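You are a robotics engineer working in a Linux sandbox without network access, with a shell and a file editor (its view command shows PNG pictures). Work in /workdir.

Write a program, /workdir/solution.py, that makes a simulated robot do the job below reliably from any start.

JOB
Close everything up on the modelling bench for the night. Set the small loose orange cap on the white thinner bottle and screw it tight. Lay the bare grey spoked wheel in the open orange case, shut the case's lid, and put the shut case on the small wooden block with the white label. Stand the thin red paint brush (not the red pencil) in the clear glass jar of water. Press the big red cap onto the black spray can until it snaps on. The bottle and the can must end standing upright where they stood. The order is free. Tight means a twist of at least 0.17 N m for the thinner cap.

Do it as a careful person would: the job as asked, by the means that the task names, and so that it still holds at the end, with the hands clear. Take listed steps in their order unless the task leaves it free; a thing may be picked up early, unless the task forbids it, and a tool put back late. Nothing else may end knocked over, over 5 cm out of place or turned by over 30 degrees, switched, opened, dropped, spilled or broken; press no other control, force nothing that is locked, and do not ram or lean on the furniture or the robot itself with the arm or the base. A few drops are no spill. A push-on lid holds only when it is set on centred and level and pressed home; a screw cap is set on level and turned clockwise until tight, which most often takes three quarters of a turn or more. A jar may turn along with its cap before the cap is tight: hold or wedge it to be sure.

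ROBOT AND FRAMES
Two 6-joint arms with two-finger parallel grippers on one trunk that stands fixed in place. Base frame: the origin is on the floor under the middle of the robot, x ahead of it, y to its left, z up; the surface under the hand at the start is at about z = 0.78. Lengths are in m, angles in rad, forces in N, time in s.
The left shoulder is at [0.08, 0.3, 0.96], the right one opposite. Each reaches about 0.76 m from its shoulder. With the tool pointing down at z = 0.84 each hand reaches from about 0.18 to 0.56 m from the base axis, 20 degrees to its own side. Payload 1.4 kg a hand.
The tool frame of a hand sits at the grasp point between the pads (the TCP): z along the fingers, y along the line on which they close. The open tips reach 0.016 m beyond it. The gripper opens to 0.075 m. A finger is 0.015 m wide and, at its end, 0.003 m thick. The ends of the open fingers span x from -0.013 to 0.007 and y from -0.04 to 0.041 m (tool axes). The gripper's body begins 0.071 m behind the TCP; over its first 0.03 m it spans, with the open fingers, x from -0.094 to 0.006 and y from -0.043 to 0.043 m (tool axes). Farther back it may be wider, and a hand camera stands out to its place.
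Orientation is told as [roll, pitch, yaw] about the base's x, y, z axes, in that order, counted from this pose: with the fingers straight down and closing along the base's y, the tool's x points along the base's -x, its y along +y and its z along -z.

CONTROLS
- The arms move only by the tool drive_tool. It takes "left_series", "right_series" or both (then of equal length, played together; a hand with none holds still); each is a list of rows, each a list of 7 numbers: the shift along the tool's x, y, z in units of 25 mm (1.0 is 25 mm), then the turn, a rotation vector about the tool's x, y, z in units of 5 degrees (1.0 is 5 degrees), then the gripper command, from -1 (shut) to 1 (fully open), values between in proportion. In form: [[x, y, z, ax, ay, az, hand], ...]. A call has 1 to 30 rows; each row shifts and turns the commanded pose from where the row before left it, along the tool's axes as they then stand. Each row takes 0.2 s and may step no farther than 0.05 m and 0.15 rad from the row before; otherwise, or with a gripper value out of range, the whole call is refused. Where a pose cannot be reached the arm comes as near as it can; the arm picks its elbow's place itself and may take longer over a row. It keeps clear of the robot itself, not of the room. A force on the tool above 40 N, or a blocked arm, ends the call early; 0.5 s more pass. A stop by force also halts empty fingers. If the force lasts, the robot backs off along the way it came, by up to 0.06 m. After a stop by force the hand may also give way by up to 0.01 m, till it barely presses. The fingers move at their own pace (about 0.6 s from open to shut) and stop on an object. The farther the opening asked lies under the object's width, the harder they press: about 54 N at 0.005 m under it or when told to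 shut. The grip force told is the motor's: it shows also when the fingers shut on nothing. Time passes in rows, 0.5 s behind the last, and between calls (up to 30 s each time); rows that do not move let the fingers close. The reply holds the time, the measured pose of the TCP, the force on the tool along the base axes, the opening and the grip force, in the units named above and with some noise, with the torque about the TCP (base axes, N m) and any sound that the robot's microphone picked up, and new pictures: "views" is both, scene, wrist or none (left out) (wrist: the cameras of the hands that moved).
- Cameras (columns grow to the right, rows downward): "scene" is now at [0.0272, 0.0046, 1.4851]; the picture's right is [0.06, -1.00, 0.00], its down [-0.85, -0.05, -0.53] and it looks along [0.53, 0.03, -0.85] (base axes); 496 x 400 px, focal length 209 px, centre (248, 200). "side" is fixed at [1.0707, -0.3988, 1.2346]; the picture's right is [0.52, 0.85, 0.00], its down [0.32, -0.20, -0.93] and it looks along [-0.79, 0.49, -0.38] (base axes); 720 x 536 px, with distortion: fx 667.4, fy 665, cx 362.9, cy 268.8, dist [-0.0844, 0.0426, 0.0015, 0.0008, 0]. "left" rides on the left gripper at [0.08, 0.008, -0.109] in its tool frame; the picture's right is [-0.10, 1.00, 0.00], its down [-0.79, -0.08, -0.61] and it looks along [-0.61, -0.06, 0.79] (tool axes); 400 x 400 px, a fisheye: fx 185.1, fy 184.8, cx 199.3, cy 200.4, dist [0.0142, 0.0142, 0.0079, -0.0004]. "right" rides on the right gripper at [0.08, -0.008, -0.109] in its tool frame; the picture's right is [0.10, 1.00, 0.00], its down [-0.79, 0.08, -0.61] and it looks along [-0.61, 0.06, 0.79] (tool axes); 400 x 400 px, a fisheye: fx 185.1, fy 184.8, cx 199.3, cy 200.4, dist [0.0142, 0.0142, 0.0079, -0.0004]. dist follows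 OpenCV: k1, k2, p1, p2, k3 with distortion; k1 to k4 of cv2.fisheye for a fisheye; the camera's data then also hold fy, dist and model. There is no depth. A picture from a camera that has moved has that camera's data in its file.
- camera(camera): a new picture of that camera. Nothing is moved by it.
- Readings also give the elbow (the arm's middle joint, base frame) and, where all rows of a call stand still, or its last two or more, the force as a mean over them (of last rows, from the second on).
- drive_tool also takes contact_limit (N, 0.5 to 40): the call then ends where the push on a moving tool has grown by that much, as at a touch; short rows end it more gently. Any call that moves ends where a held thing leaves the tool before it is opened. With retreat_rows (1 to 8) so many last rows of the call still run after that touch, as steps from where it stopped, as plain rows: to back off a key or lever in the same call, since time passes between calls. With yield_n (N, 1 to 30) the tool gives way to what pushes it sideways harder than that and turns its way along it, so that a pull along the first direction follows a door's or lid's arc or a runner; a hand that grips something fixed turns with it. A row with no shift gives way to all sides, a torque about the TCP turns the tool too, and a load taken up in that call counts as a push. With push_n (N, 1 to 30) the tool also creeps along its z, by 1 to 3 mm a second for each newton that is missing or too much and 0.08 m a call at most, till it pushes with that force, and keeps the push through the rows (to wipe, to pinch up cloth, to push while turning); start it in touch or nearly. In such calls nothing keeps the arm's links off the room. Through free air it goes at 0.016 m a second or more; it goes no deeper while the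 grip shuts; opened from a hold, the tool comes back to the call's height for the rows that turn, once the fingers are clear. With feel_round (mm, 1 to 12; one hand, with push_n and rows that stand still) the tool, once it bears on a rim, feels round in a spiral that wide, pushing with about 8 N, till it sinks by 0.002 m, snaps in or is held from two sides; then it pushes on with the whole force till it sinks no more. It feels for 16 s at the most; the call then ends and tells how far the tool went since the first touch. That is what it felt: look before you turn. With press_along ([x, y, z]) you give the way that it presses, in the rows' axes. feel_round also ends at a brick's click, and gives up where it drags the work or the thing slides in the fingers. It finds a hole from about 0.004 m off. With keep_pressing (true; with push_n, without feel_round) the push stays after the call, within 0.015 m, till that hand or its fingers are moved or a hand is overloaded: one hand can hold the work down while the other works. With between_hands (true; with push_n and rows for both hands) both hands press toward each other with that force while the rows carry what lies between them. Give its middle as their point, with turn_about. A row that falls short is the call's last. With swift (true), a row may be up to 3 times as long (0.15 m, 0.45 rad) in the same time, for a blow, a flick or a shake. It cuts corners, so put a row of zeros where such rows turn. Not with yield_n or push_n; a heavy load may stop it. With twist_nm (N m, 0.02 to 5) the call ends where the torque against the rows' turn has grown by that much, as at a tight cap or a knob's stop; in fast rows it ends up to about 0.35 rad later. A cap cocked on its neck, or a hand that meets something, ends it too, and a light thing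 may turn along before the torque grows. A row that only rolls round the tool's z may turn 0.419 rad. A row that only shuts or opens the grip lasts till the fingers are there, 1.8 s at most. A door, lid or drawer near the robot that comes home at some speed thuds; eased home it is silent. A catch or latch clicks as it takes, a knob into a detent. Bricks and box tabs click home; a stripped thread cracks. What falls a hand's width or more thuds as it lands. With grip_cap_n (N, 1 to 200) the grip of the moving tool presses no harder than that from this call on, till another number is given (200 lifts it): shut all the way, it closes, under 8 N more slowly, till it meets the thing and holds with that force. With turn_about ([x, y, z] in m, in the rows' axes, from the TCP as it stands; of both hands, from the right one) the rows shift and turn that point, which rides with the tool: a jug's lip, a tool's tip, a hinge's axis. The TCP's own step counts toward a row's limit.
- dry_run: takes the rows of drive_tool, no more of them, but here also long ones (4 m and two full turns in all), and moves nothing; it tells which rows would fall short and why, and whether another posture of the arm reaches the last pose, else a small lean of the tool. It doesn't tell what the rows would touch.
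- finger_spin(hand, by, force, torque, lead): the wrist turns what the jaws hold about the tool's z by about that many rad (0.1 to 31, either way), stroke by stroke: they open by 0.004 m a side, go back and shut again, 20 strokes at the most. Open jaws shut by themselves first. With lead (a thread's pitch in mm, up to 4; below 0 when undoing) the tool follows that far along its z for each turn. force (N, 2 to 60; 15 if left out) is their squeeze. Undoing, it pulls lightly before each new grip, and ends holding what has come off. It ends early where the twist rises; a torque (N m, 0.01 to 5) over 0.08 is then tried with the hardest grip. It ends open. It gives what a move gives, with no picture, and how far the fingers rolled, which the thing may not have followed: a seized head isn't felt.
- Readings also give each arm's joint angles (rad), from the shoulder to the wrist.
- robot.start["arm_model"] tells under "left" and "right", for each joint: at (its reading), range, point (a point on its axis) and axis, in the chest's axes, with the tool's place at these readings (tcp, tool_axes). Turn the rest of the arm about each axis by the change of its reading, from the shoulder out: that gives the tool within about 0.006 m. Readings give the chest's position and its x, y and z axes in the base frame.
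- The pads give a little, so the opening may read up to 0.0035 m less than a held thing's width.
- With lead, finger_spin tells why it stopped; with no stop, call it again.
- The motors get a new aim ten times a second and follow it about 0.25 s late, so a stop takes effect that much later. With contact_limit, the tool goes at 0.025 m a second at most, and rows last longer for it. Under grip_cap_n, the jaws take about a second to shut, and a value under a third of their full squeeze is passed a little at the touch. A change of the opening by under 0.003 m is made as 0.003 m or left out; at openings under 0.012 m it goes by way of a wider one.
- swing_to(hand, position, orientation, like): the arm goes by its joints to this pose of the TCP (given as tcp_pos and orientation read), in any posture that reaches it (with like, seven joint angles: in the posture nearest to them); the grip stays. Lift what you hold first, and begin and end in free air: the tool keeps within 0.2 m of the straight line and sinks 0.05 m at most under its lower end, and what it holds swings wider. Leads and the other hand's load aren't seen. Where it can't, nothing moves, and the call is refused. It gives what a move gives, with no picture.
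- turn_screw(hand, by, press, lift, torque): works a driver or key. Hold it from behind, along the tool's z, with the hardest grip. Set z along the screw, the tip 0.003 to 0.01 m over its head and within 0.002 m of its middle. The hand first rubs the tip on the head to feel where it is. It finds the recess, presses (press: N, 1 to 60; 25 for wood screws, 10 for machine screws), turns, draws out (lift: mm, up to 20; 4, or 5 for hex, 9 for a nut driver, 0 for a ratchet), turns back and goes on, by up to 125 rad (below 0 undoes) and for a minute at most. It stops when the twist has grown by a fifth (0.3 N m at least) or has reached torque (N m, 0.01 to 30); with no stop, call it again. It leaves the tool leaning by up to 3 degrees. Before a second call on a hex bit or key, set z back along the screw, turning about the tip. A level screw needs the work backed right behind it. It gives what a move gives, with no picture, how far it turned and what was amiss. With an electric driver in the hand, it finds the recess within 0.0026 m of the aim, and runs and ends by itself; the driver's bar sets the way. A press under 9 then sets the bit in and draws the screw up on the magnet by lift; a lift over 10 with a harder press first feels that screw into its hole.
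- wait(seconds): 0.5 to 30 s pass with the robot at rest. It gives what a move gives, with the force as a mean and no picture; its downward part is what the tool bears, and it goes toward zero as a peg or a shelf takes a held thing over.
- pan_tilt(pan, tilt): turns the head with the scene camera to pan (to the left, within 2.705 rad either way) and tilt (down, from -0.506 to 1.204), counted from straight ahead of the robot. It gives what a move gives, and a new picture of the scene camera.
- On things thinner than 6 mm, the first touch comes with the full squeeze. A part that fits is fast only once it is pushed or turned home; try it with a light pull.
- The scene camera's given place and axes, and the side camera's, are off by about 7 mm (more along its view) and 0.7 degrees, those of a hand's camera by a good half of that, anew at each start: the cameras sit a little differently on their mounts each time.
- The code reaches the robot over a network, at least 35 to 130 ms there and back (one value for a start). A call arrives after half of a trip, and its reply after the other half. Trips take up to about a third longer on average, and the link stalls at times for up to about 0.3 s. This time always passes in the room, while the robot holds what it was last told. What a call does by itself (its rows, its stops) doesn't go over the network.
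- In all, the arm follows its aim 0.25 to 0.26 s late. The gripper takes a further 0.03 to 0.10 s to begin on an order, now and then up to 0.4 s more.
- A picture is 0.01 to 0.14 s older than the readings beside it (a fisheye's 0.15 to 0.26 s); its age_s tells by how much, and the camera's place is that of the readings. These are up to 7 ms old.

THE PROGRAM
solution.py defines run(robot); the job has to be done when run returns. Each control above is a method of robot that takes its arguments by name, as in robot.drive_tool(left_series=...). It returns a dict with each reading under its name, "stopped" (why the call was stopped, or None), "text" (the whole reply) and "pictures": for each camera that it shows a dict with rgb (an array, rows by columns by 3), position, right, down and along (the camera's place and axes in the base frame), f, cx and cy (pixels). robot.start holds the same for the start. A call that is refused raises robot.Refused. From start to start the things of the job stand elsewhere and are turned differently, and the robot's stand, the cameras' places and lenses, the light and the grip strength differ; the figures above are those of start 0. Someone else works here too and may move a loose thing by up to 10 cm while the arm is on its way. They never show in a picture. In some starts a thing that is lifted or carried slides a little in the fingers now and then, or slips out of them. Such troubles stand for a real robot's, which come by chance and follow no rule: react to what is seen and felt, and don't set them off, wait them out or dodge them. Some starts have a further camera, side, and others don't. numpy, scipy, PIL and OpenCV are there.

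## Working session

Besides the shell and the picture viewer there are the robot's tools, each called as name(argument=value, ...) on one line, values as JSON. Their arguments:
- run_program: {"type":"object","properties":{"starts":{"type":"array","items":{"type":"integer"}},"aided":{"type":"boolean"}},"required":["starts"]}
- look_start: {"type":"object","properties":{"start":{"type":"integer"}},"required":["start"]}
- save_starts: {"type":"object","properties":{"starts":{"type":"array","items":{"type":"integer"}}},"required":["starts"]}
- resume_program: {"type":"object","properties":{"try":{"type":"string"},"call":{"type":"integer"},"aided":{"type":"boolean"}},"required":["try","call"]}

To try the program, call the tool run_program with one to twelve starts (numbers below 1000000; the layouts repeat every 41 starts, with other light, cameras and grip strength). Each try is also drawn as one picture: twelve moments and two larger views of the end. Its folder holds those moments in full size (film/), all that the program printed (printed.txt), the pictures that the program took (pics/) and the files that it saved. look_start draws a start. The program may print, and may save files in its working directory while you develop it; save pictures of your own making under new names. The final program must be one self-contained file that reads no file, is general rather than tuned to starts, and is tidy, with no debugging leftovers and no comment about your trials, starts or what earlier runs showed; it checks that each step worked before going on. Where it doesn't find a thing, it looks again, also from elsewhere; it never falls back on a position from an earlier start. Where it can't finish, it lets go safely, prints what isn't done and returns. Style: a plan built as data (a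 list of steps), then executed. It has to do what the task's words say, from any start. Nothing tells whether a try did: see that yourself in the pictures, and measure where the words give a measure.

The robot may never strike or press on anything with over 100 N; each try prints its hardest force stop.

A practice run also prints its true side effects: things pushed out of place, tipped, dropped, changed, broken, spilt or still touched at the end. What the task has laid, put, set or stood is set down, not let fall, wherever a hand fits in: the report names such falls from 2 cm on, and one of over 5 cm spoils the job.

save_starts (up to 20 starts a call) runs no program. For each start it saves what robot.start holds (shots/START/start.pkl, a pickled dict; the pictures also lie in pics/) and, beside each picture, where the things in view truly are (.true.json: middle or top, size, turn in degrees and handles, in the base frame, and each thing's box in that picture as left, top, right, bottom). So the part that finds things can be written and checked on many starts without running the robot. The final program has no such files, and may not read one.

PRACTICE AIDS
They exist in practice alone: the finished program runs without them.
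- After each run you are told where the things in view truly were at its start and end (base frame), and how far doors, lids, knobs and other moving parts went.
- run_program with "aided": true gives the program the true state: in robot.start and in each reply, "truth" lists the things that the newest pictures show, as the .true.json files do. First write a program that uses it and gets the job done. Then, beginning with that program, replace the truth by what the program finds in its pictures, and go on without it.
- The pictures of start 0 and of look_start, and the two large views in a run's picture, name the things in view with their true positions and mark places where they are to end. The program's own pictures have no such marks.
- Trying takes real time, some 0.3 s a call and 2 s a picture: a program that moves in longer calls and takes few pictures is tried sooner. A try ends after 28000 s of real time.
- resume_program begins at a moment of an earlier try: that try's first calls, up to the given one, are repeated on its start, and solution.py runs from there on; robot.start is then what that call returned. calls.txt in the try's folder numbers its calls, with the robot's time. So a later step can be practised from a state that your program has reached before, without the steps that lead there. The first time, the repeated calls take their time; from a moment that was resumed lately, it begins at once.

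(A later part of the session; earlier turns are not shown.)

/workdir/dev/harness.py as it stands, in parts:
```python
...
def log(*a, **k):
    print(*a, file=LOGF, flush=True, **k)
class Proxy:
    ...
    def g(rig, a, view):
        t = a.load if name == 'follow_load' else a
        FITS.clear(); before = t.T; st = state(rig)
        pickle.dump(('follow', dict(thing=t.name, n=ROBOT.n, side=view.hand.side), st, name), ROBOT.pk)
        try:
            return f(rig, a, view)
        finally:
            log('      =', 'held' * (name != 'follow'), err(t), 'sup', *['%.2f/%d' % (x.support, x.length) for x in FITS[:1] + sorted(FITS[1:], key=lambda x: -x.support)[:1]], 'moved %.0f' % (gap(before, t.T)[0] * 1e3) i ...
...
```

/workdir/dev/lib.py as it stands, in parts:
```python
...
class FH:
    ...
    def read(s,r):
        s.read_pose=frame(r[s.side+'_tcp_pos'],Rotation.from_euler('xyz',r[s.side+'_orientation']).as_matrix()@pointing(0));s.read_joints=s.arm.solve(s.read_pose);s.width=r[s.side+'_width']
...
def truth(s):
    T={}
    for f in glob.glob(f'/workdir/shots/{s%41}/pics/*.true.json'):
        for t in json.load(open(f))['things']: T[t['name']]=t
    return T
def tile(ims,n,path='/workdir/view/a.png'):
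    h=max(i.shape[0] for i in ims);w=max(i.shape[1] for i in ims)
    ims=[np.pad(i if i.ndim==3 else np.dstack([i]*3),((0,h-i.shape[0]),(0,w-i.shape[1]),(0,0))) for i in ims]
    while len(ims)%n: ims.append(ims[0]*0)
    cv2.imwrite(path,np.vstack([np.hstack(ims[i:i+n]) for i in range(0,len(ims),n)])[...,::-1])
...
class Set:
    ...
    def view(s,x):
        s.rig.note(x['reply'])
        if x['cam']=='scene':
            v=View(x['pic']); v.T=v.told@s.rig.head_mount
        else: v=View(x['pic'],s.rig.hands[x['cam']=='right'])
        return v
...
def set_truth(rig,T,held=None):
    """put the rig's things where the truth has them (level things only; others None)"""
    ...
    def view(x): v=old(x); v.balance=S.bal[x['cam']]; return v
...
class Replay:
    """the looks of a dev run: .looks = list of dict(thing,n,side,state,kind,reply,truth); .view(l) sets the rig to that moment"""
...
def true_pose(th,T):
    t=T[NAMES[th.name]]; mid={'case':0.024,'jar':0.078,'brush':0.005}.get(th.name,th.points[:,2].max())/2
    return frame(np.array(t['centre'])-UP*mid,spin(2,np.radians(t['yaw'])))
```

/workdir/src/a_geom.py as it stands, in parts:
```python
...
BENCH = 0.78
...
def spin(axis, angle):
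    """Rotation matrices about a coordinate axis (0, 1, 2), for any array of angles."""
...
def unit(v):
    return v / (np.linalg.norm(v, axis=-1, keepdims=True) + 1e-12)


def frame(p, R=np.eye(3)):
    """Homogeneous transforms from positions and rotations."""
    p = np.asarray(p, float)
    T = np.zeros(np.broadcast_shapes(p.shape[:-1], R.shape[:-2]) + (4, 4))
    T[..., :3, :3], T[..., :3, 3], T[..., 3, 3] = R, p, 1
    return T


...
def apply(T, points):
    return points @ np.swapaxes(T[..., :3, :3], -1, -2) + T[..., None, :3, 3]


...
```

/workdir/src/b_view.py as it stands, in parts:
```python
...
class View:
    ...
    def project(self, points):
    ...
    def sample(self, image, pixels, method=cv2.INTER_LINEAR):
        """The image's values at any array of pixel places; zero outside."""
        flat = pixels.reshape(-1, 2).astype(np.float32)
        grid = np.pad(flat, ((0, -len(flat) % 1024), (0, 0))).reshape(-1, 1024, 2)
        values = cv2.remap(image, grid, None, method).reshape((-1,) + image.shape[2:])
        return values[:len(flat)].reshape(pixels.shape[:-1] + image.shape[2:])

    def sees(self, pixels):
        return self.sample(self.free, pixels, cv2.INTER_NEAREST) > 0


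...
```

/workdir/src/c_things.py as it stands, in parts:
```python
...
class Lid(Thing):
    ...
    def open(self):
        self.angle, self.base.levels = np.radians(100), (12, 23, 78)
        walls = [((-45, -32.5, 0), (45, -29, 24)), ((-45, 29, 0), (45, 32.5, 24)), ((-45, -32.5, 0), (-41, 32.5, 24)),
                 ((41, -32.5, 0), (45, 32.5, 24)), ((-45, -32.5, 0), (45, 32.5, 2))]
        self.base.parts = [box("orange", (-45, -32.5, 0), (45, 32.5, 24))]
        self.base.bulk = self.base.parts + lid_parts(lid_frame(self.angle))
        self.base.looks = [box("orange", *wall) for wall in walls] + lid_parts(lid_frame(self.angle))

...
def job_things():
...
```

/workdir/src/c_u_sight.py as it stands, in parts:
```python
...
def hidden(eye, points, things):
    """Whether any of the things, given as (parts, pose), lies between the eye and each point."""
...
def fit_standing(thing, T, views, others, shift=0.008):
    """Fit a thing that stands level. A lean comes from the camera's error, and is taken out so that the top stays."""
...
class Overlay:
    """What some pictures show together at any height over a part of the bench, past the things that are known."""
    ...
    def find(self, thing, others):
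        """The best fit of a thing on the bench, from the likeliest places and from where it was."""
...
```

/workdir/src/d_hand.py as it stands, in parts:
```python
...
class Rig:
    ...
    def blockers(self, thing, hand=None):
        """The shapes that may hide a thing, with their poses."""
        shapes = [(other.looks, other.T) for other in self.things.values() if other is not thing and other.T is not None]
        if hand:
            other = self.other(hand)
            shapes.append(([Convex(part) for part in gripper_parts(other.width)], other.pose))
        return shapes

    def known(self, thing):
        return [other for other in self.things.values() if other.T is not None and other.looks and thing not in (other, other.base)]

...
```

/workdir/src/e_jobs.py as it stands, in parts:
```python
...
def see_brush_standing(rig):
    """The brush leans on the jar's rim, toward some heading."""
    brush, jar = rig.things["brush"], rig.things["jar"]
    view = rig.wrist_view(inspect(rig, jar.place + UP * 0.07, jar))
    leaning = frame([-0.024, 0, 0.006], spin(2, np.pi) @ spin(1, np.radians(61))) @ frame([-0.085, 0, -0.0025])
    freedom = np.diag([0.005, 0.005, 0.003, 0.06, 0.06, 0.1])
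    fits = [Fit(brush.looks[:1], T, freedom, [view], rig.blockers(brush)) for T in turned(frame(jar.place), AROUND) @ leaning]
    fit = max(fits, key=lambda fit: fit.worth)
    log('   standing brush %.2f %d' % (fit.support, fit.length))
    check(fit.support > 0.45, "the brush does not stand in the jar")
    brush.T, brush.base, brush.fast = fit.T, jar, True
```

View /workdir/view/b.png

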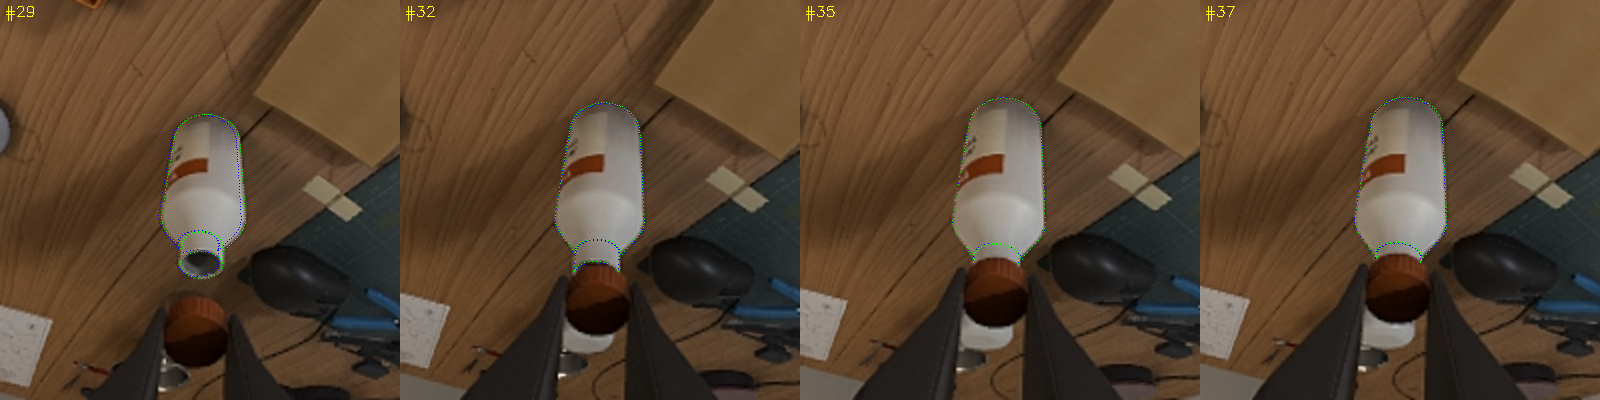

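View /workdir/view/a.png

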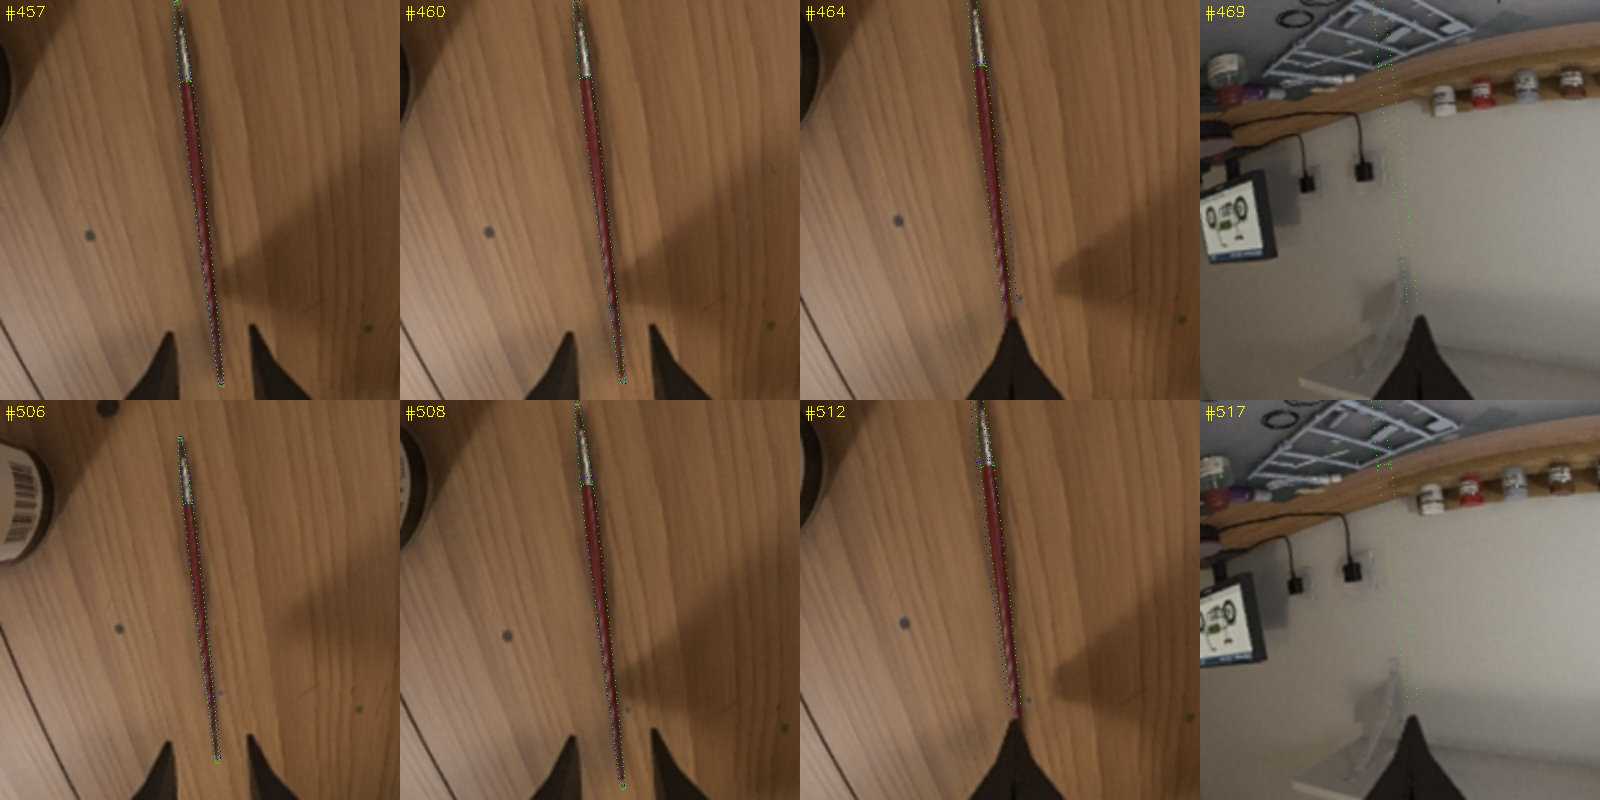

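```bash
cd /workdir && grep -h -B3 -m1 "held brush" runs/02[345]_*/log.txt | grep " n3 .* g[3-9][0-9]" | cut -c1-80; grep "^STOCK" runs/025_start45/log.txt runs/025_start49/log.txt | grep -o "brush [^|]*"; cat dev/t37.py; cat dev/harness.py 2>/dev/null | head -90 || ls dev
```

```text
  #296 t589  l n3 p[355 255 795] F[-1  0  3] w3.1 g54   
  #298 t637  l n3 p[292 253 797] F[-1  0  7] w3.0 g60   
  #226 t418  l n3 p[357 253 795] F[0 1 3] w3.0 g54   
  #254 t480  l n3 p[311 276 796] F[-3  0 10] w3.0 g57   
  #226 t436  l n3 p[351 250 796] F[-1  2  6] w3.2 g60   
  #272 t473  l n3 p[281 311 796] F[1 0 1] w3.2 g52   
  #290 t483  l n3 p[299 172 796] F[-1  0  4] w3.1 g59   
  #235 t440  l n3 p[315 284 795] F[0 0 5] w3.2 g51   
  #248 t445  l n3 p[332 150 796] F[-1  1  6] w3.2 g57   
  #218 t415  l n3 p[287 147 798] F[-1  1  2] w3.4 g54   
  #284 t523  l n3 p[396 204 799] F[-2  1  3] w3.3 g60   
  #462 t798  l n3 p[384 281 804] F[1 0 2] w0.0 g38   
  #295 t516  r n3 p[ 576 -522  797] F[-4  2  2] w5.8 g55   
  #246 t464  l n3 p[360 286 796] F[ 1 -1  2] w3.1 g54   
  #436 t839  l n3 p[498 351 796] F[0 0 1] w3.0 g54   
  #248 t448  r n3 p[306 156 800] F[0 0 2] w3.0 g57   
  #335 t611  l n3 p[379 275 797] F[1 1 1] w3.2 g60   
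  #246 t475  l n3 p[412 219 796] F[-3  0  3] w3.0 g53   
  #247 t444  l n3 p[345 237 800] F[0 0 2] w3.1 g57   
  #281 t536  l n3 p[327 381 798] F[-1 -1  5] w3.1 g57   
brush e[ 204 -783 1] yaw-85 (0.95)
brush e[ 163 -785 1] yaw-88 (0.96)
brush e[ 148 -786 0] yaw-85 (1.04)
brush e[ 148 -788 0] yaw-86 (1.04)
brush e[-2 0 -1] yaw0 (0.84)
brush NONE(0.70)
brush NONE(0.68)
brush NONE(0.63)
brush NONE(0.69)
exec(open('/workdir/dev/lib.py').read())
def log(*a): print(*a,end=" ")
R=Replay(sys.argv[1]); rig=R.rig; used={l['n'] for l in R.looks}
heads=[i for i,p in enumerate(R.pics) if p['side']=='scene']; T0=R.pics[heads[0]]['truth']
_loc=Rig.locate; W={}
def loc(s,th,last,views):
    f=_loc(s,th,last,views); W.setdefault(th.name,[]).append('%.2f'%f.worth); return f
Rig.locate=loc
for h in eval(sys.argv[2]):
    i=heads[h]; P=[p for p in R.pics[max(heads[h-1]+1,i-12):i+1] if p['n'] not in used]; V=[R.view(p) for p in P]; T=P[-1]['truth']
    rig.last_seen={}; W.clear()
    for t in rig.things.values():
        if t.looks: t.base=None; t.fast=False
    set_truth(rig,T0); 
    if T['parts case lid']['now']<5: rig.things['case'].T=true_pose(rig.things['case'],T)
    t0=time.time(); rig.take_stock(V)
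    print(h,len(V),'%.0fs'%(time.time()-t0),'open' if rig.things['lid'].angle else 'shut',T['parts case lid']['now'])
    for t in rig.things.values():
        if t.looks: print('   ',t.name,None if t.T is None else ((t.place-true_pose(t,T)[:3,3])*1e3).round(),'ON'*bool(t.base),'/'.join(W[t.name]),end=';')
    print()


# ================================================================ DEV HARNESS
import pickle, time, os, re, sys
np.set_printoptions(precision=2, suppress=True, linewidth=200)
LOGF = None; ROBOT = None
def log(*a, **k):
    print(*a, file=LOGF, flush=True, **k)
class Proxy:
    def __init__(s, robot):
        global LOGF, ROBOT
        LOGF = open('log.txt', 'w'); ROBOT = s
        s.r = robot; s.start = robot.start; s.Refused = robot.Refused; s.n = s.stocks = 0; s.truth = {}; s.last = robot.start
        s.note(robot.start); s.pk = open('calls.pkl', 'wb'); s.tag = ''
        pickle.dump(('start', {}, robot.start, ''), s.pk)
    def note(s, r):
        for t in r.get('truth', []) or []: s.truth[t['name']] = t
    def __getattr__(s, name):
        f = getattr(s.r, name)
        def call(**k):
            s.n += 1
            r = f(**k); s.note(r)
            hs = [h for h in HANDS if h + '_series' in k or k.get('hand') == h]
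            txt = ' '.join('%s n%d p%s F%s w%.1f g%.0f' % (h[0], len(k.get(h + '_series', [])), np.round(np.array(r[h + '_tcp_pos']) * 1e3).astype(int), np.round(r.get(h + '_mean force', r[h + '_force'])).astype(int), r[h + '_width'] * 1e3, r[h + '_finger_force']) for h in hs)
            extra = ' '.join(str(b)[:90] for a, b in r.items() if 'reach' in a or a == 'heard')
            log('  #%d t%.0f %s' % (s.n, r.get('t', 0), name if name != 'drive_tool' else ''), txt, 'STOP ' + re.sub(r'stopped in | hand|the commanded pose is now the measured one', '', str(r['stopped'])) if r.get('stopped') else '', extra, 'pic' * bool(r.get('pictures')))
            pickle.dump((name, k, r, s.tag), s.pk); s.pk.flush()
            if s.n > 560: raise RuntimeError('too many calls')
            return r
        return call
NAMES = {'bottle': 'thinner bottle', 'orange cap': 'thinner cap', 'can': 'spray can', 'red cap': 'lid', 'wheel': 'grey spoked wheel', 'case': 'orange parts case', 'block': 'wooden display base', 'jar': 'rinsing jar', 'brush': 'red paint brush'}
def err(t):
    d = ROBOT.truth.get(NAMES[t.name])
    if t.T is None: return '%s NONE' % t.name
    if d is None: return '%s at %s' % (t.name, (t.place * 1e3).round().astype(int))
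    mid = {'case': 0.024, 'jar': 0.078, 'brush': 0.005}.get(t.name, t.points[:, 2].max()) / 2
    e = (t.place + mid * t.T[:3, 2] - d['centre']) * 1e3
    yaw = '' if t.round else ' yaw%.0f' % np.degrees(wrap(np.arctan2(t.T[1, 0], t.T[0, 0]) - np.radians(d['yaw'])))
    return '%s e%s%s tilt%.0f/%s' % (t.name, e.round().astype(int), yaw, np.degrees(np.arccos(min(t.T[2, 2], 1))), d.get('tilt'))
FITS = []
_fit = Fit.__init__
def fit_init(self, *a, **k):
    _fit(self, *a, **k); FITS.append(self)
Fit.__init__ = fit_init
def state(rig):
    return dict(things={n: (t.T, t.base.name if t.base else None) for n, t in rig.things.items()}, lid=rig.things['lid'].angle,
                hands=[(h.load.name, h.hold, h.first_hold) if h.load else None for h in rig.hands])
def logged(name):
    f = getattr(Rig, name)
    def g(rig, a, view):
        t = a.load if name == 'follow_load' else a
        FITS.clear(); before = t.T; st = state(rig)
        pickle.dump(('follow', dict(thing=t.name, n=ROBOT.n, side=view.hand.side), st, name), ROBOT.pk)
        try:
            return f(rig, a, view)
        finally:
            log('      =', 'held' * (name != 'follow'), err(t), 'sup', *['%.2f/%d' % (x.support, x.length) for x in FITS[:1] + sorted(FITS[1:], key=lambda x: -x.support)[:1]], 'moved %.0f' % (gap(before, t.T)[0] * 1e3) if gap(before, t.T)[0] > 0.006 else '')
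    setattr(Rig, name, g)
logged('follow'); logged('follow_load')
_stock, _survey, _run = Rig.take_stock, Rig.survey, run
def take_stock(rig, views):
    pickle.dump(('follow', dict(thing='STOCK', n=ROBOT.n, side='scene', count=len(views)), state(rig), 'stock'), ROBOT.pk)
    t0 = time.process_time(); _stock(rig, views)
    log('STOCK %d views %.0fs' % (len(views), time.process_time() - t0), *[re.sub(r' tilt0/0| +', ' ', err(t)) + 'ON' * bool(t.base) + '(%.2f)' % WORTH.get(t.name, 0) for t in rig.things.values() if t.looks], 'lid open' * bool(rig.things['lid'].angle), sep='|')
    ROBOT.stocks += 1
    if ROBOT.stocks > 4: raise RuntimeError('too many troubles')
_locate = Rig.locate; WORTH = {}
def locate(rig, thing, last, views):
    fit = _locate(rig, thing, last, views); WORTH[thing.name] = fit.worth / thing.plain; return fit
Rig.locate = locate
def survey(rig):
    ROBOT.tag = 'survey'; v = _survey(rig); ROBOT.tag = ''
    pickle.dump(dict({h.side: (h.zero, h.base, h.mount, h.balance) for h in rig.hands}, head=rig.head_mount, head_balance=rig.head_balance), open('cal.pkl', 'wb'))
    return v
Rig.take_stock, Rig.survey = take_stock, survey
def run(robot):
    try:
        _run(Proxy(robot))
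    except Exception:
        import traceback; log('CRASH', traceback.format_exc()[-900:]); print('crash')
    log('END cpu %.0f' % time.process_time())
```

```bash
cd /workdir && cat > dev/t42.py <<'EOF'
exec(open('/workdir/dev/lib.py').read())
T=truth(4); print(list(T))
for s in range(40):
    T=truth(s); p=[t for n,t in T.items() if 'pencil' in n]; b=T.get('red paint brush')
    print(s,[(np.round(t['centre'][:2],2).tolist(),round(t['yaw']),np.round(np.array(t['size'])*1e3).tolist()) for t in p][:2],'brush',np.round(b['centre'][:2],2),round(b['yaw']),'jar',np.round(T['rinsing jar']['centre'][:2],2), end=' | ' if s%2==0 else '\n')
EOF
python3 dev/t42.py | cut -c1-260
```

```text
['thinner bottle', 'grey spoked wheel', 'parts case', 'parts case lid', 'orange parts case', 'wooden display base', 'red paint brush', 'rinsing jar', 'spray can', 'lid', 'thinner cap', 'timer dial', 'kitchen timer', 'steel parts dish', 'black computer mouse', 
0 [] brush [0.33 0.29] 131 jar [0.68 0.14] | 1 [] brush [0.29 0.19] 107 jar [0.54 0.15]
2 [] brush [0.4  0.26] 87 jar [0.62 0.2 ] | 3 [] brush [0.38 0.23] -95 jar [0.7  0.16]
4 [] brush [0.39 0.26] -97 jar [0.61 0.2 ] | 5 [] brush [0.25 0.19] 82 jar [0.64 0.07]
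6 [] brush [0.31 0.27] -164 jar [0.63 0.04] | 7 [] brush [0.5  0.35] 0 jar [0.71 0.17]
8 [] brush [0.32 0.13] -49 jar [0.71 0.11] | 9 [] brush [0.34 0.24] -137 jar [0.61 0.2 ]
10 [] brush [0.37 0.21] -166 jar [0.64 0.07] | 11 [] brush [0.35 0.19] -83 jar [0.65 0.12]
12 [] brush [0.3 0.3] 114 jar [0.61 0.2 ] | 13 [] brush [0.32 0.2 ] -63 jar [0.67 0.15]
14 [] brush [0.26 0.22] -83 jar [0.64 0.15] | 15 [] brush [0.32 0.3 ] 71 jar [0.59 0.07]
16 [] brush [0.36 0.36] 142 jar [0.61 0.25] | 17 [] brush [0.32 0.16] -90 jar [0.56 0.15]
18 [([0.6, -0.57], -2, [172.0, 8.0, 8.0])] brush [0.27 0.27] -110 jar [0.68 0.16] | 19 [] brush [0.38 0.41] 59 jar [0.61 0.2 ]
20 [] brush [0.3  0.33] 138 jar [0.61 0.15] | 21 [] brush [0.29 0.32] -157 jar [0.62 0.11]
22 [] brush [0.31 0.18] 13 jar [0.65 0.13] | 23 [] brush [0.33 0.43] 90 jar [0.6  0.06]
24 [] brush [0.28 0.43] 142 jar [0.61 0.17] | 25 [] brush [0.3  0.25] 100 jar [0.62 0.1 ]
26 [] brush [0.3  0.23] -97 jar [0.61 0.15] | 27 [] brush [0.36 0.27] 135 jar [0.66 0.15]
28 [] brush [0.43 0.3 ] 104 jar [0.6 0.1] | 29 [] brush [0.32 0.28] -6 jar [0.59 0.09]
30 [] brush [0.33 0.31] 172 jar [0.64 0.19] | 31 [] brush [0.36 0.19] -62 jar [0.73 0.14]
32 [] brush [0.28 0.18] -87 jar [0.64 0.15] | 33 [] brush [0.33 0.25] -98 jar [0.63 0.07]
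34 [] brush [0.4  0.27] 129 jar [0.64 0.14] | 35 [] brush [0.32 0.35] 76 jar [0.66 0.15]
36 [] brush [0.32 0.12] -119 jar [0.66 0.15] | 37 [] brush [0.47 0.39] 88 jar [0.65 0.14]
38 [] brush [0.4  0.37] 125 jar [0.71 0.15] | 39 [] brush [0.33 0.21] 123 jar [0.66 0.15]
```

```bash
cd /workdir && sed -n 1,110p src/b_view.py
```

```text
# ---------------------------------------------------------------- pictures

def box_corners(low, high):
    return np.array([[x, y, z] for x in (low[0], high[0]) for y in (low[1], high[1]) for z in (low[2], high[2])])


def gripper_parts(width):
    """The gripper as convex pieces (their corners, in the tool frame)."""
    # Cuts through a finger: z, back x, front x, thickness.
    cuts = [(0.016, -0.008, 0.002, 0.003), (-0.010, -0.024, 0.005, 0.009),
            (-0.040, -0.055, 0.007, 0.021), (-0.060, -0.092, 0.008, 0.026), (-0.071, -0.092, 0.008, 0.026)]
    parts = [box_corners((-0.094, -0.045, -0.101), (0.006, 0.045, -0.062)),
             box_corners((-0.078, -0.033, -0.160), (-0.010, 0.033, -0.101))]
    for sign in (1, -1):
        rings = [[(x, sign * (width / 2 + t), z) for x in (back, front) for t in (0, thick)]
                 for z, back, front, thick in cuts]
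        parts += [np.array(a + b) for a, b in zip(rings, rings[1:])]
    return parts


def with_midpoints(corners, steps=4):
    i, j = np.triu_indices(len(corners), 1)
    s = np.linspace(0, 1, steps + 1)[:, None, None]
    return (corners[i] * s + corners[j] * (1 - s)).reshape(-1, 3)


def ramp(values, zero, one):
    return np.clip((values - zero) / (one - zero), 0, 1)


def white_balance(views):
    """Gains that give the bench's wood its usual colour in the pictures of one camera."""
    places = np.random.default_rng(0).uniform([0.24, -0.42, BENCH], [0.54, 0.42, BENCH], (1500, 3))
    pixels = [view.project(places) for view in views]
    wood = np.vstack([view.sample(view.rgb, p)[view.sees(p)] for view, p in zip(views, pixels)]) + 4.0
    return np.array([1.405, 1, 0.677]) / np.median(wood / wood[:, 1:2], axis=0)


class View:
    """One picture with its camera. T is the best knowledge of the camera's pose."""

    def __init__(self, picture, hand=None):
        self.balance = hand.balance if hand else np.ones(3)
        self.rgb = np.ascontiguousarray(picture["rgb"])
        self.focal = np.array([picture["f"], picture.get("fy", picture["f"])])
        self.centre = np.array([picture["cx"], picture["cy"]])
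        self.dist = picture["dist"] if picture.get("model") == "fisheye" else None
        axes = np.array([picture["right"], picture["down"], picture["along"]]).T
        self.told = frame(picture["position"], Rotation.from_matrix(axes).as_matrix())
        self.T = self.told
        self.hand = hand
        self.free = np.ones(self.rgb.shape[:2], np.uint8)
        if hand:
            self.joints, self.width = hand.read_joints, hand.width
            self.on_tool = inverse(hand.read_pose) @ self.told
            self.locate(hand.zero, hand.base, hand.mount)
            self.mask_gripper()

    def locate(self, zero, base, mount):
        self.tool = shifted(self.hand.arm.forward(self.joints + zero), base)
        self.T = self.tool @ self.on_tool @ mount

    def mask_gripper(self, margin=5):
        covered = (cv2.blur(self.rgb.max(-1), (3, 3)) < 6).astype(np.uint8)
        rows, columns = np.indices(covered.shape)
        covered &= np.hypot(columns - self.centre[0], rows - self.centre[1]) > 190
        covered |= np.hypot(columns - self.centre[0], rows - self.centre[1]) > 212
        for part in gripper_parts(self.width):
            outline = cv2.convexHull(self.project(apply(self.tool, with_midpoints(part))).round().astype(np.int32))
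            cv2.fillConvexPoly(covered, outline, 1)
        self.free = 1 - cv2.dilate(covered, np.ones((2 * margin + 1,) * 2, np.uint8))

    def smooth(self):
        return cv2.GaussianBlur(self.rgb.astype(np.float32), (0, 0), 0.65) + 4

    def colours(self):
        """How much each pixel has of each colour. Glare leaves the hue as it is."""
        red, green, blue = cv2.split(self.smooth * self.balance.astype(np.float32))
        depth, hue = (red - blue) / red, (green - blue) / np.maximum(red - blue, 1)
        vivid = ramp(depth, 0.15, 0.3)
        return {"orange": ramp((depth - 0.52) / 0.24 + (0.445 - hue) / 0.12, 0.45, 1.1) * ramp(hue, 0.15, 0.25) * vivid,
                "red": ramp(hue, 0.40, 0.15) * vivid,
                "grey": ramp(depth, 0.42, 0.22),
                "dull": ramp(depth, 0.48, 0.33) * ramp(depth, 0.0, 0.1),
                "olive": ramp(green * green / red / blue, 0.9, 1.12),
                "pale": ramp(hue, 0.455, 0.495) * ramp(hue, 0.62, 0.56) * vivid}

    @property
    def eye(self):
        return self.T[:3, 3]

    def project(self, points):
        c = (points - self.eye) @ self.T[:3, :3]
        if self.dist is None:
            return c[..., :2] / np.maximum(c[..., 2:], 1e-4) * self.focal + self.centre
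        r = np.hypot(c[..., 0], c[..., 1]) + 1e-12
        a = np.arctan2(r, c[..., 2])
        k, s = self.dist, np.minimum(a * a, 3.0)
        bent = a * (1 + s * (k[0] + s * (k[1] + s * (k[2] + s * k[3]))))
        return c[..., :2] * (bent / r)[..., None] * self.focal + self.centre

    def sample(self, image, pixels, method=cv2.INTER_LINEAR):
        """The image's values at any array of pixel places; zero outside."""
        flat = pixels.reshape(-1, 2).astype(np.float32)
        grid = np.pad(flat, ((0, -len(flat) % 1024), (0, 0))).reshape(-1, 1024, 2)
        values = cv2.remap(image, grid, None, method).reshape((-1,) + image.shape[2:])
```

```bash
cd /workdir && cat > dev/t43.py <<'EOF'
exec(open('/workdir/dev/lib.py').read())
# per-view crops along brush / pencil
def strips(V,T,n=6):
    x,y=np.meshgrid(np.arange(-.11,.11,.0005),np.arange(-.02,.02,.0005))
    P=apply(T,np.stack([x,y,0*x+.0025],-1).reshape(-1,3)).reshape(*x.shape,3); out=[]
    for v in sorted(V,key=lambda v:np.linalg.norm(v.eye-T[:3,3])):
        uv=v.project(P)
        if v.sees(uv).mean()>.7: out.append(v.sample(v.rgb,uv))
    return (out+[out[0]*0]*n)[:n]
def tour(R,h):
    used={l['n'] for l in R.looks if l['thing']!='STOCK'}; heads=[i for i,p in enumerate(R.pics) if p['side']=='scene']; i=heads[h]
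    P=R.pics[:i+1] if h==0 else [p for p in R.pics[max(heads[h-1]+1,i-12):i+1] if p['n'] not in used]
    return [R.view(p) for p in P],P[-1]['truth']
if __name__=='__main__':
    ims=[]
    R=Replay('025_start45'); V,T=tour(R,0); b=R.rig.things['brush']
    ims.append(strips(V,true_pose(b,T))); ims.append(strips(V,frame([.591,-.521,BENCH],spin(2,np.radians(178)))))
    R=Replay('025_start49'); V,T=tour(R,1); ims.append(strips(V,true_pose(b,T)))
    print(T['red paint brush'])
    tile([i for r in zip(*ims) for i in r],3)
EOF
python3 dev/t43.py
```

```text
{'name': 'red paint brush', 'centre': [0.312, 0.066, 0.782], 'size': [0.17, 0.004, 0.005], 'yaw': -120.0, 'tilt': 30, 'foot_top_z': [0.779, 0.785]}
```

View /workdir/view/a.png

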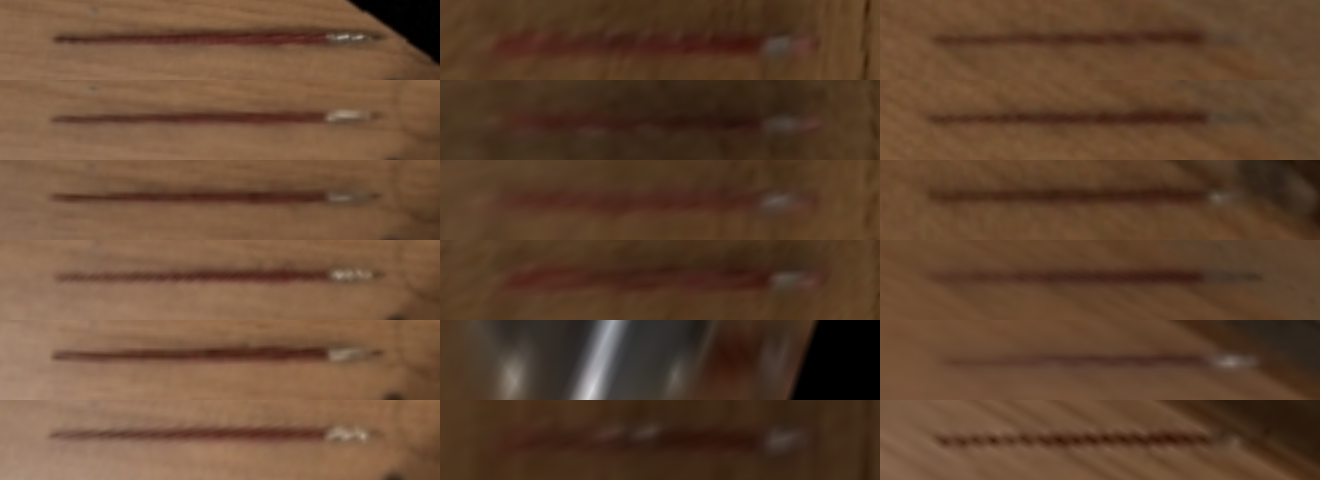

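```bash
cd /workdir && cat > dev/t44.py <<'EOF'
exec(open('/workdir/dev/t43.py').read().split("if __name__")[0])
def girth(T,views,others=()):
    x,y=np.meshgrid(np.arange(-0.07,0.05,0.004),np.arange(-0.015,0.0151,0.001),indexing='ij')
    P=apply(T,np.stack([x,y,0*x+.0025],-1).reshape(-1,3)).reshape(*x.shape,3); tot=0; W=0; per=[]
    for v in views:
        uv=v.project(P); ok=v.sees(uv).all(1)&~hidden(v.eye,P[:,15],others)
        c=v.sample(v.smooth,uv); red=np.log(c[...,0]/c[...,1])
        ex=(red[:,6:-6]-np.median(np.c_[red[:,:6],red[:,-6:]],axis=1)[:,None]).sum(1)
        ray=unit(v.eye-T[:3,3])@T[:3,:3]; ex=ex*abs(ray[2])/np.hypot(ray[1],ray[2])
        w=ok/np.linalg.norm(v.eye-T[:3,3])**4; tot=tot+w*ex; W=W+w
        if ok.sum()>15: per.append(np.median(ex[ok]))
    return np.percentile(tot/(W+1e-9),[20,50]),np.array(per)
for run in sorted(glob.glob('/workdir/runs/02[345]_*')):
    run=run.split('/')[-1]; R=Replay(run); rig=R.rig; b=rig.things['brush']; V,T=tour(R,0); set_truth(rig,T); oth=rig.blockers(b)
    f=fit_standing(b,true_pose(b,T),V,oth,0.006); g=girth(f.T,V,oth)
    b.T=None; o=Overlay(V,rig.known(b),np.array([.6,-.56,0]),.12).find(b,oth); h=girth(o.T,V,oth)
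    print(run,'brush %.2f'%f.worth,g[0],'| pencil',o.T[:2,3],'%.2f'%o.worth,h[0],flush=True)
EOF
time python3 dev/t44.py
```

```text
023_start0 brush 0.55 [nan nan] | pencil [ 0.66 -0.57] 0.42 [nan nan]
023_start15 brush 0.49 [nan nan] | pencil [ 0.54 -0.58] 0.45 [nan nan]
024_start41 brush 0.49 [nan nan] | pencil [ 0.67 -0.58] 0.45 [nan nan]
024_start47 brush 0.53 [nan nan] | pencil [ 0.61 -0.62] 0.43 [nan nan]
024_start53 brush 0.49 [nan nan] | pencil [ 0.59 -0.57] 0.44 [nan nan]
024_start56 brush 0.46 [nan nan] | pencil [ 0.54 -0.58] 0.46 [nan nan]
024_start59 brush 0.52 [nan nan] | pencil [ 0.62 -0.57] 0.46 [nan nan]
024_start63 brush 0.43 [nan nan] | pencil [ 0.61 -0.57] 0.42 [nan nan]
024_start70 brush 0.52 [nan nan] | pencil [ 0.54 -0.58] 0.43 [nan nan]
024_start77 brush 0.45 [nan nan] | pencil [ 0.67 -0.62] 0.46 [nan nan]
025_start42 brush 0.54 [nan nan] | pencil [ 0.62 -0.57] 0.43 [nan nan]
025_start43 brush 0.51 [nan nan] | pencil [ 0.6  -0.53] 0.45 [nan nan]
025_start44 brush 0.49 [nan nan] | pencil [ 0.59 -0.57] 0.46 [nan nan]
025_start45 brush 0.50 [nan nan] | pencil [ 0.59 -0.52] 0.50 [nan nan]
025_start46 brush 0.53 [nan nan] | pencil [ 0.6  -0.63] 0.44 [nan nan]
025_start47 brush 0.52 [nan nan] | pencil [ 0.61 -0.62] 0.43 [nan nan]
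025_start48 brush 0.53 [nan nan] | pencil [ 0.66 -0.58] 0.43 [nan nan]
025_start49 brush 0.43 [nan nan] | pencil [ 0.67 -0.63] 0.42 [nan nan]
025_start50 brush 0.46 [nan nan] | pencil [ 0.62 -0.57] 0.47 [nan nan]
025_start51 brush 0.43 [nan nan] | pencil [ 0.61 -0.63] 0.44 [nan nan]
025_start52 brush 0.47 [nan nan] | pencil [ 0.6  -0.62] 0.45 [nan nan]
025_start64 brush 0.44 [nan nan] | pencil [ 0.55 -0.58] 0.41 [nan nan]/workdir/dev/t44.py:7: RuntimeWarning: invalid value encountered in divide
  c=v.sample(v.smooth,uv); red=np.log(c[...,0]/c[...,1])

real	0m39.861s
user	0m38.634s
sys	0m1.032s
```

```bash
cd /workdir && sed -i 's/c=v.sample(v.smooth,uv); red/c=v.sample(v.smooth,uv)+1; red/; s/for run in sorted(glob.glob(.\/workdir\/runs\/02\[345\]_\*.)):/for run in sorted(glob.glob("\/workdir\/runs\/02[345]_*")):/' dev/t44.py && cat >> dev/t44.py <<'EOF'
    b.T=None; o=Overlay(V,rig.known(b)+[],np.array([.5,0,0]),.3)
    b.T=f.T; b2=job_things()['brush']; o=Overlay(V,rig.known(b2),np.array([.5,0,0]),.35).find(b2,oth); print('        false',o.T[:2,3],'%.2f'%o.worth,girth(o.T,V,oth)[0])
EOF
sed -i '/^    b.T=None; o=Overlay(V,rig.known(b)+\[\]/d' dev/t44.py; time python3 dev/t44.py | paste - -
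```

```text
023_start0 brush 0.55 [1.04 1.37] | pencil [ 0.66 -0.57] 0.42 [1.57 1.66]	        false [ 0.59 -0.  ] 0.13 [0. 0.]
023_start15 brush 0.49 [1.01 1.16] | pencil [ 0.54 -0.58] 0.45 [2.01 2.22]	        false [ 0.88 -0.12] 0.25 [-0.21  0.12]
024_start41 brush 0.49 [0.76 1.02] | pencil [ 0.67 -0.58] 0.45 [1.75 1.99]	        false [0.58 0.23] 0.27 [-3.44 -2.37]
024_start47 brush 0.53 [1.14 1.71] | pencil [ 0.61 -0.62] 0.43 [1.82 1.94]	        false [ 0.89 -0.22] 0.27 [0.05 0.22]
024_start53 brush 0.49 [0.78 1.13] | pencil [ 0.59 -0.57] 0.44 [1.72 2.06]	        false [0.58 0.15] 0.32 [0.43 0.57]
024_start56 brush 0.46 [0.94 1.08] | pencil [ 0.54 -0.58] 0.46 [2.16 2.35]	        false [ 0.87 -0.1 ] 0.27 [0.05 0.51]
024_start59 brush 0.52 [0.92 1.46] | pencil [ 0.62 -0.57] 0.46 [1.86 2.18]	        false [0.52 0.23] 0.27 [-1.63 -0.27]
024_start63 brush 0.43 [0.78 1.27] | pencil [ 0.61 -0.57] 0.42 [1.49 1.78]	        false [ 0.88 -0.12] 0.23 [-0.03  0.41]
024_start70 brush 0.52 [1.04 1.33] | pencil [ 0.54 -0.58] 0.43 [2.01 2.1 ]	        false [ 0.87 -0.39] 0.29 [-0.14  0.01]
024_start77 brush 0.45 [0.84 1.24] | pencil [ 0.67 -0.62] 0.46 [1.96 2.17]	        false [ 0.16 -0.35] 0.29 [0.14 0.21]
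025_start42 brush 0.54 [1.2  1.43] | pencil [ 0.62 -0.57] 0.43 [1.7  1.81]	        false [0.45 0.03] 0.18 [0. 0.]
025_start43 brush 0.51 [1.36 1.51] | pencil [ 0.6  -0.53] 0.45 [1.76 1.94]	        false [ 0.89 -0.4 ] 0.34 [-0.    0.09]
025_start44 brush 0.49 [0.92 1.3 ] | pencil [ 0.59 -0.57] 0.46 [1.84 2.11]	        false [0.53 0.22] 0.20 [-1.19 -0.11]
025_start45 brush 0.50 [0.82 1.29] | pencil [ 0.59 -0.52] 0.50 [2.01 2.2 ]	        false [ 0.89 -0.4 ] 0.35 [-0.    0.18]
025_start46 brush 0.53 [1.19 1.48] | pencil [ 0.6  -0.63] 0.44 [1.73 2.  ]	        false [0.16 0.27] 0.30 [0.14 0.27]
025_start47 brush 0.52 [1.19 1.7 ] | pencil [ 0.61 -0.62] 0.43 [1.8  1.92]	        false [ 0.89 -0.22] 0.27 [0.03 0.21]
025_start48 brush 0.53 [0.66 1.01] | pencil [ 0.66 -0.58] 0.43 [1.65 1.8 ]	        false [ 0.58 -0.07] 0.21 [0.   0.04]
025_start49 brush 0.43 [0.95 1.22] | pencil [ 0.67 -0.63] 0.42 [1.59 1.8 ]	        false [0.58 0.17] 0.24 [-1.45 -0.03]
025_start50 brush 0.46 [0.75 1.21] | pencil [ 0.62 -0.57] 0.47 [2.   2.26]	        false [0.52 0.23] 0.25 [-3.21 -0.54]
025_start51 brush 0.43 [0.73 1.29] | pencil [ 0.61 -0.63] 0.44 [1.83 2.06]	        false [ 0.9  -0.18] 0.30 [-0.34  0.05]
025_start52 brush 0.47 [1.17 1.44] | pencil [ 0.6  -0.62] 0.45 [1.8  1.97]	        false [ 0.46 -0.04] 0.25 [-0.34 -0.25]
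025_start64 brush 0.44 [0.79 1.26] | pencil [ 0.55 -0.58] 0.41 [1.76 1.98]	        false [ 0.87 -0.39] 0.29 [-0.43 -0.13]
real	1m21.839s
user	1m21.047s
sys	0m0.740s
```

```bash
cd /workdir && cat > dev/t44.py <<'EOF'
exec(open('/workdir/dev/t43.py').read().split("if __name__")[0])
def girth(T,views,others=()):
    x,y=np.meshgrid(np.arange(-0.072,0.05,0.004),np.arange(-0.015,0.0151,0.001),indexing='ij')
    P=apply(T,np.stack([x,y,0*x+.0025],-1).reshape(-1,3)).reshape(*x.shape,3); tot=0; W=0
    for v in views:
        uv=v.project(P); ok=v.sees(uv).all(1)&~hidden(v.eye,P[:,15],others)
        c=v.sample(v.smooth,uv)+1; red=np.log(c[...,0]/c[...,1])
        ex=(red[:,6:-6]-np.median(np.c_[red[:,:6],red[:,-6:]],axis=1)[:,None]).sum(1)
        ray=unit(v.eye-T[:3,3])@T[:3,:3]; ex=ex*abs(ray[2])/np.hypot(ray[1],ray[2])
        w=ok/np.linalg.norm(v.eye-T[:3,3])**4; tot=tot+w*ex; W=W+w
    g=np.where(W>0,tot/(W+1e-9),np.nan)
    return np.array([np.nanmedian(p) for p in np.array_split(g,4)])
for run in sorted(glob.glob("/workdir/runs/02[345]_*")):
    run=run.split('/')[-1]; R=Replay(run); rig=R.rig; b=rig.things['brush']; V,T=tour(R,0); set_truth(rig,T); oth=rig.blockers(b)
    f=fit_standing(b,true_pose(b,T),V,oth,0.006); g=girth(f.T,V,oth)
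    b.T=None; o=Overlay(V,rig.known(b),np.array([.6,-.56,0]),.12).find(b,oth); h=girth(o.T,V,oth)
    near_=[]
    for l in [l for l in R.looks if l['thing']=='brush' and l['kind']=='follow'][:2]:
        v=R.view(l); near_.append(girth(fit_standing(b,true_pose(b,l['truth']),[v],rig.blockers(b)).T,[v],rig.blockers(b)))
    print(run,'brush',g,'| pencil',h,'near',*near_,flush=True)
R=Replay('025_start49'); rig=R.rig; b=rig.things['brush']
for h in (1,2,3):
    V,T=tour(R,h); set_truth(rig,T); oth=rig.blockers(b); f=fit_standing(b,true_pose(b,T),V,oth,0.006); print(f.worth,girth(f.T,V,oth))
EOF
time python3 dev/t44.py 2>&1 | grep -v Warn
```

```text
023_start0 brush [0.94 1.17 1.58 1.68] | pencil [1.55 1.63 1.67 2.05] near [1.24 1.57 1.82 2.06] [1.41 1.66 1.95 2.25]
023_start15 brush [1.02 1.03 1.52 1.73] | pencil [2.21 1.93 2.14 2.82] near [1.38 1.59 2.21 2.86] [1.76 2.   2.31 2.88]
024_start41 brush [0.71 0.84 1.21 1.39] | pencil [1.79 1.77 2.04 2.25] near [1.12 1.14 1.64 1.97] [1.36 1.38 1.65 2.12]
024_start47 brush [1.05 1.54 2.06 2.3 ] | pencil [2.17 2.   1.83 1.93] near
  return np.array([np.nanmedian(p) for p in np.array_split(g,4)])
024_start53 brush [0.74 0.93 1.18 1.53] | pencil [2.22 1.78 1.75 2.32] near [1.22 1.86 2.4  2.59] [ nan 1.44 2.75 2.98]
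024_start56 brush [0.94 0.97 1.42 1.55] | pencil [2.39 2.13 2.37 2.73] near [0.75 1.76 2.12 1.98] [0.7  1.78 2.35 2.22]
024_start59 brush [0.64 1.27 1.57 1.78] | pencil [2.35 1.86 1.96 2.63] near [0.71 1.36 2.16 2.5 ] [1.3  1.31 2.28 2.92]
024_start63 brush [0.71 1.17 1.43 1.49] | pencil [2.06 1.66 1.43 2.29] near [1.21 1.59 1.67  nan] [1.5  1.81  nan  nan]
024_start70 brush [0.85 1.26 1.42 1.77] | pencil [2.15 1.96 2.1  2.5 ] near [1.25 1.78 1.54  nan] [1.48 2.33 1.79  nan]
024_start77 brush [0.74 1.06 1.35 1.4 ] | pencil [2.27 1.92 2.14 2.43] near [1.04 1.5  2.43 2.79] [ nan 1.55 2.05 2.77]
025_start42 brush [1.16 1.39 1.53 1.57] | pencil [2.1  1.73 1.79 2.13] near [1.52 2.06 1.65 1.77] [ nan 2.38 1.98 1.89]
025_start43 brush [1.03 1.48 1.62 1.83] | pencil [1.63 1.84 1.98 1.99] near [1.39 1.72 2.16 2.56] [ nan 1.92 2.17 2.45]
025_start44 brush [0.87 1.23 1.39 1.63] | pencil [2.27 1.82 2.08 2.47] near [0.99 1.28 1.86 2.17] [1.13 1.36 1.93 2.19]
025_start45 brush [0.69 1.18 1.58 1.65] | pencil [2.42 2.13 2.01 2.29] near [nan nan nan nan] [nan nan nan nan]
025_start46 brush [1.1  1.38 1.56 1.68] | pencil [1.06 2.24 1.77 1.98] near
025_start47 brush [1.01 1.59 2.03 2.35] | pencil [2.24 1.95 1.85 1.84] near [1.26 1.92 2.62 2.98] [1.21 2.01 2.83 3.06]
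025_start48 brush [0.63 0.99 1.13 1.08] | pencil [1.85 1.66 1.78 2.37] near [1.19 1.49 1.46  nan] [1.88 2.83 3.02  nan]
025_start49 brush [1.05 0.96 1.34 1.59] | pencil [1.86 1.79 1.57 2.01] near [1.78 1.99 2.08 2.12] [ nan 3.55 2.79 2.48]
025_start50 brush [0.64 0.93 1.51 1.64] | pencil [2.37 2.03 2.03 2.69] near [0.77 1.48 2.34 2.39] [1.02 2.08 2.83 3.08]
025_start51 brush [0.55 1.02 1.32 1.64] | pencil [2.26 2.   1.89 2.13] near [0.75 1.41 2.32 2.33] [1.27 2.23 2.52 2.7 ]
025_start52 brush [1.03 1.33 1.51 1.85] | pencil [1.93 1.89 1.8  2.25] near [1.45 1.72 1.49 1.93] [1.32 1.73 1.66 1.91]
025_start64 brush [0.78 1.04 1.41 1.76] | pencil [1.75 2.13 1.76 2.07] near [1.26 1.77 1.5  1.57] [1.17 1.86 1.63 1.64]
0.36449016683406044 [0.6  0.85 0.98 1.44]
0.3525004924885392 [0.61 0.86 1.06 1.31]
0.3344273865362767 [0.54 0.78 0.97 1.34]
real	0m40.310s
user	0m39.592s
sys	0m0.611s
```

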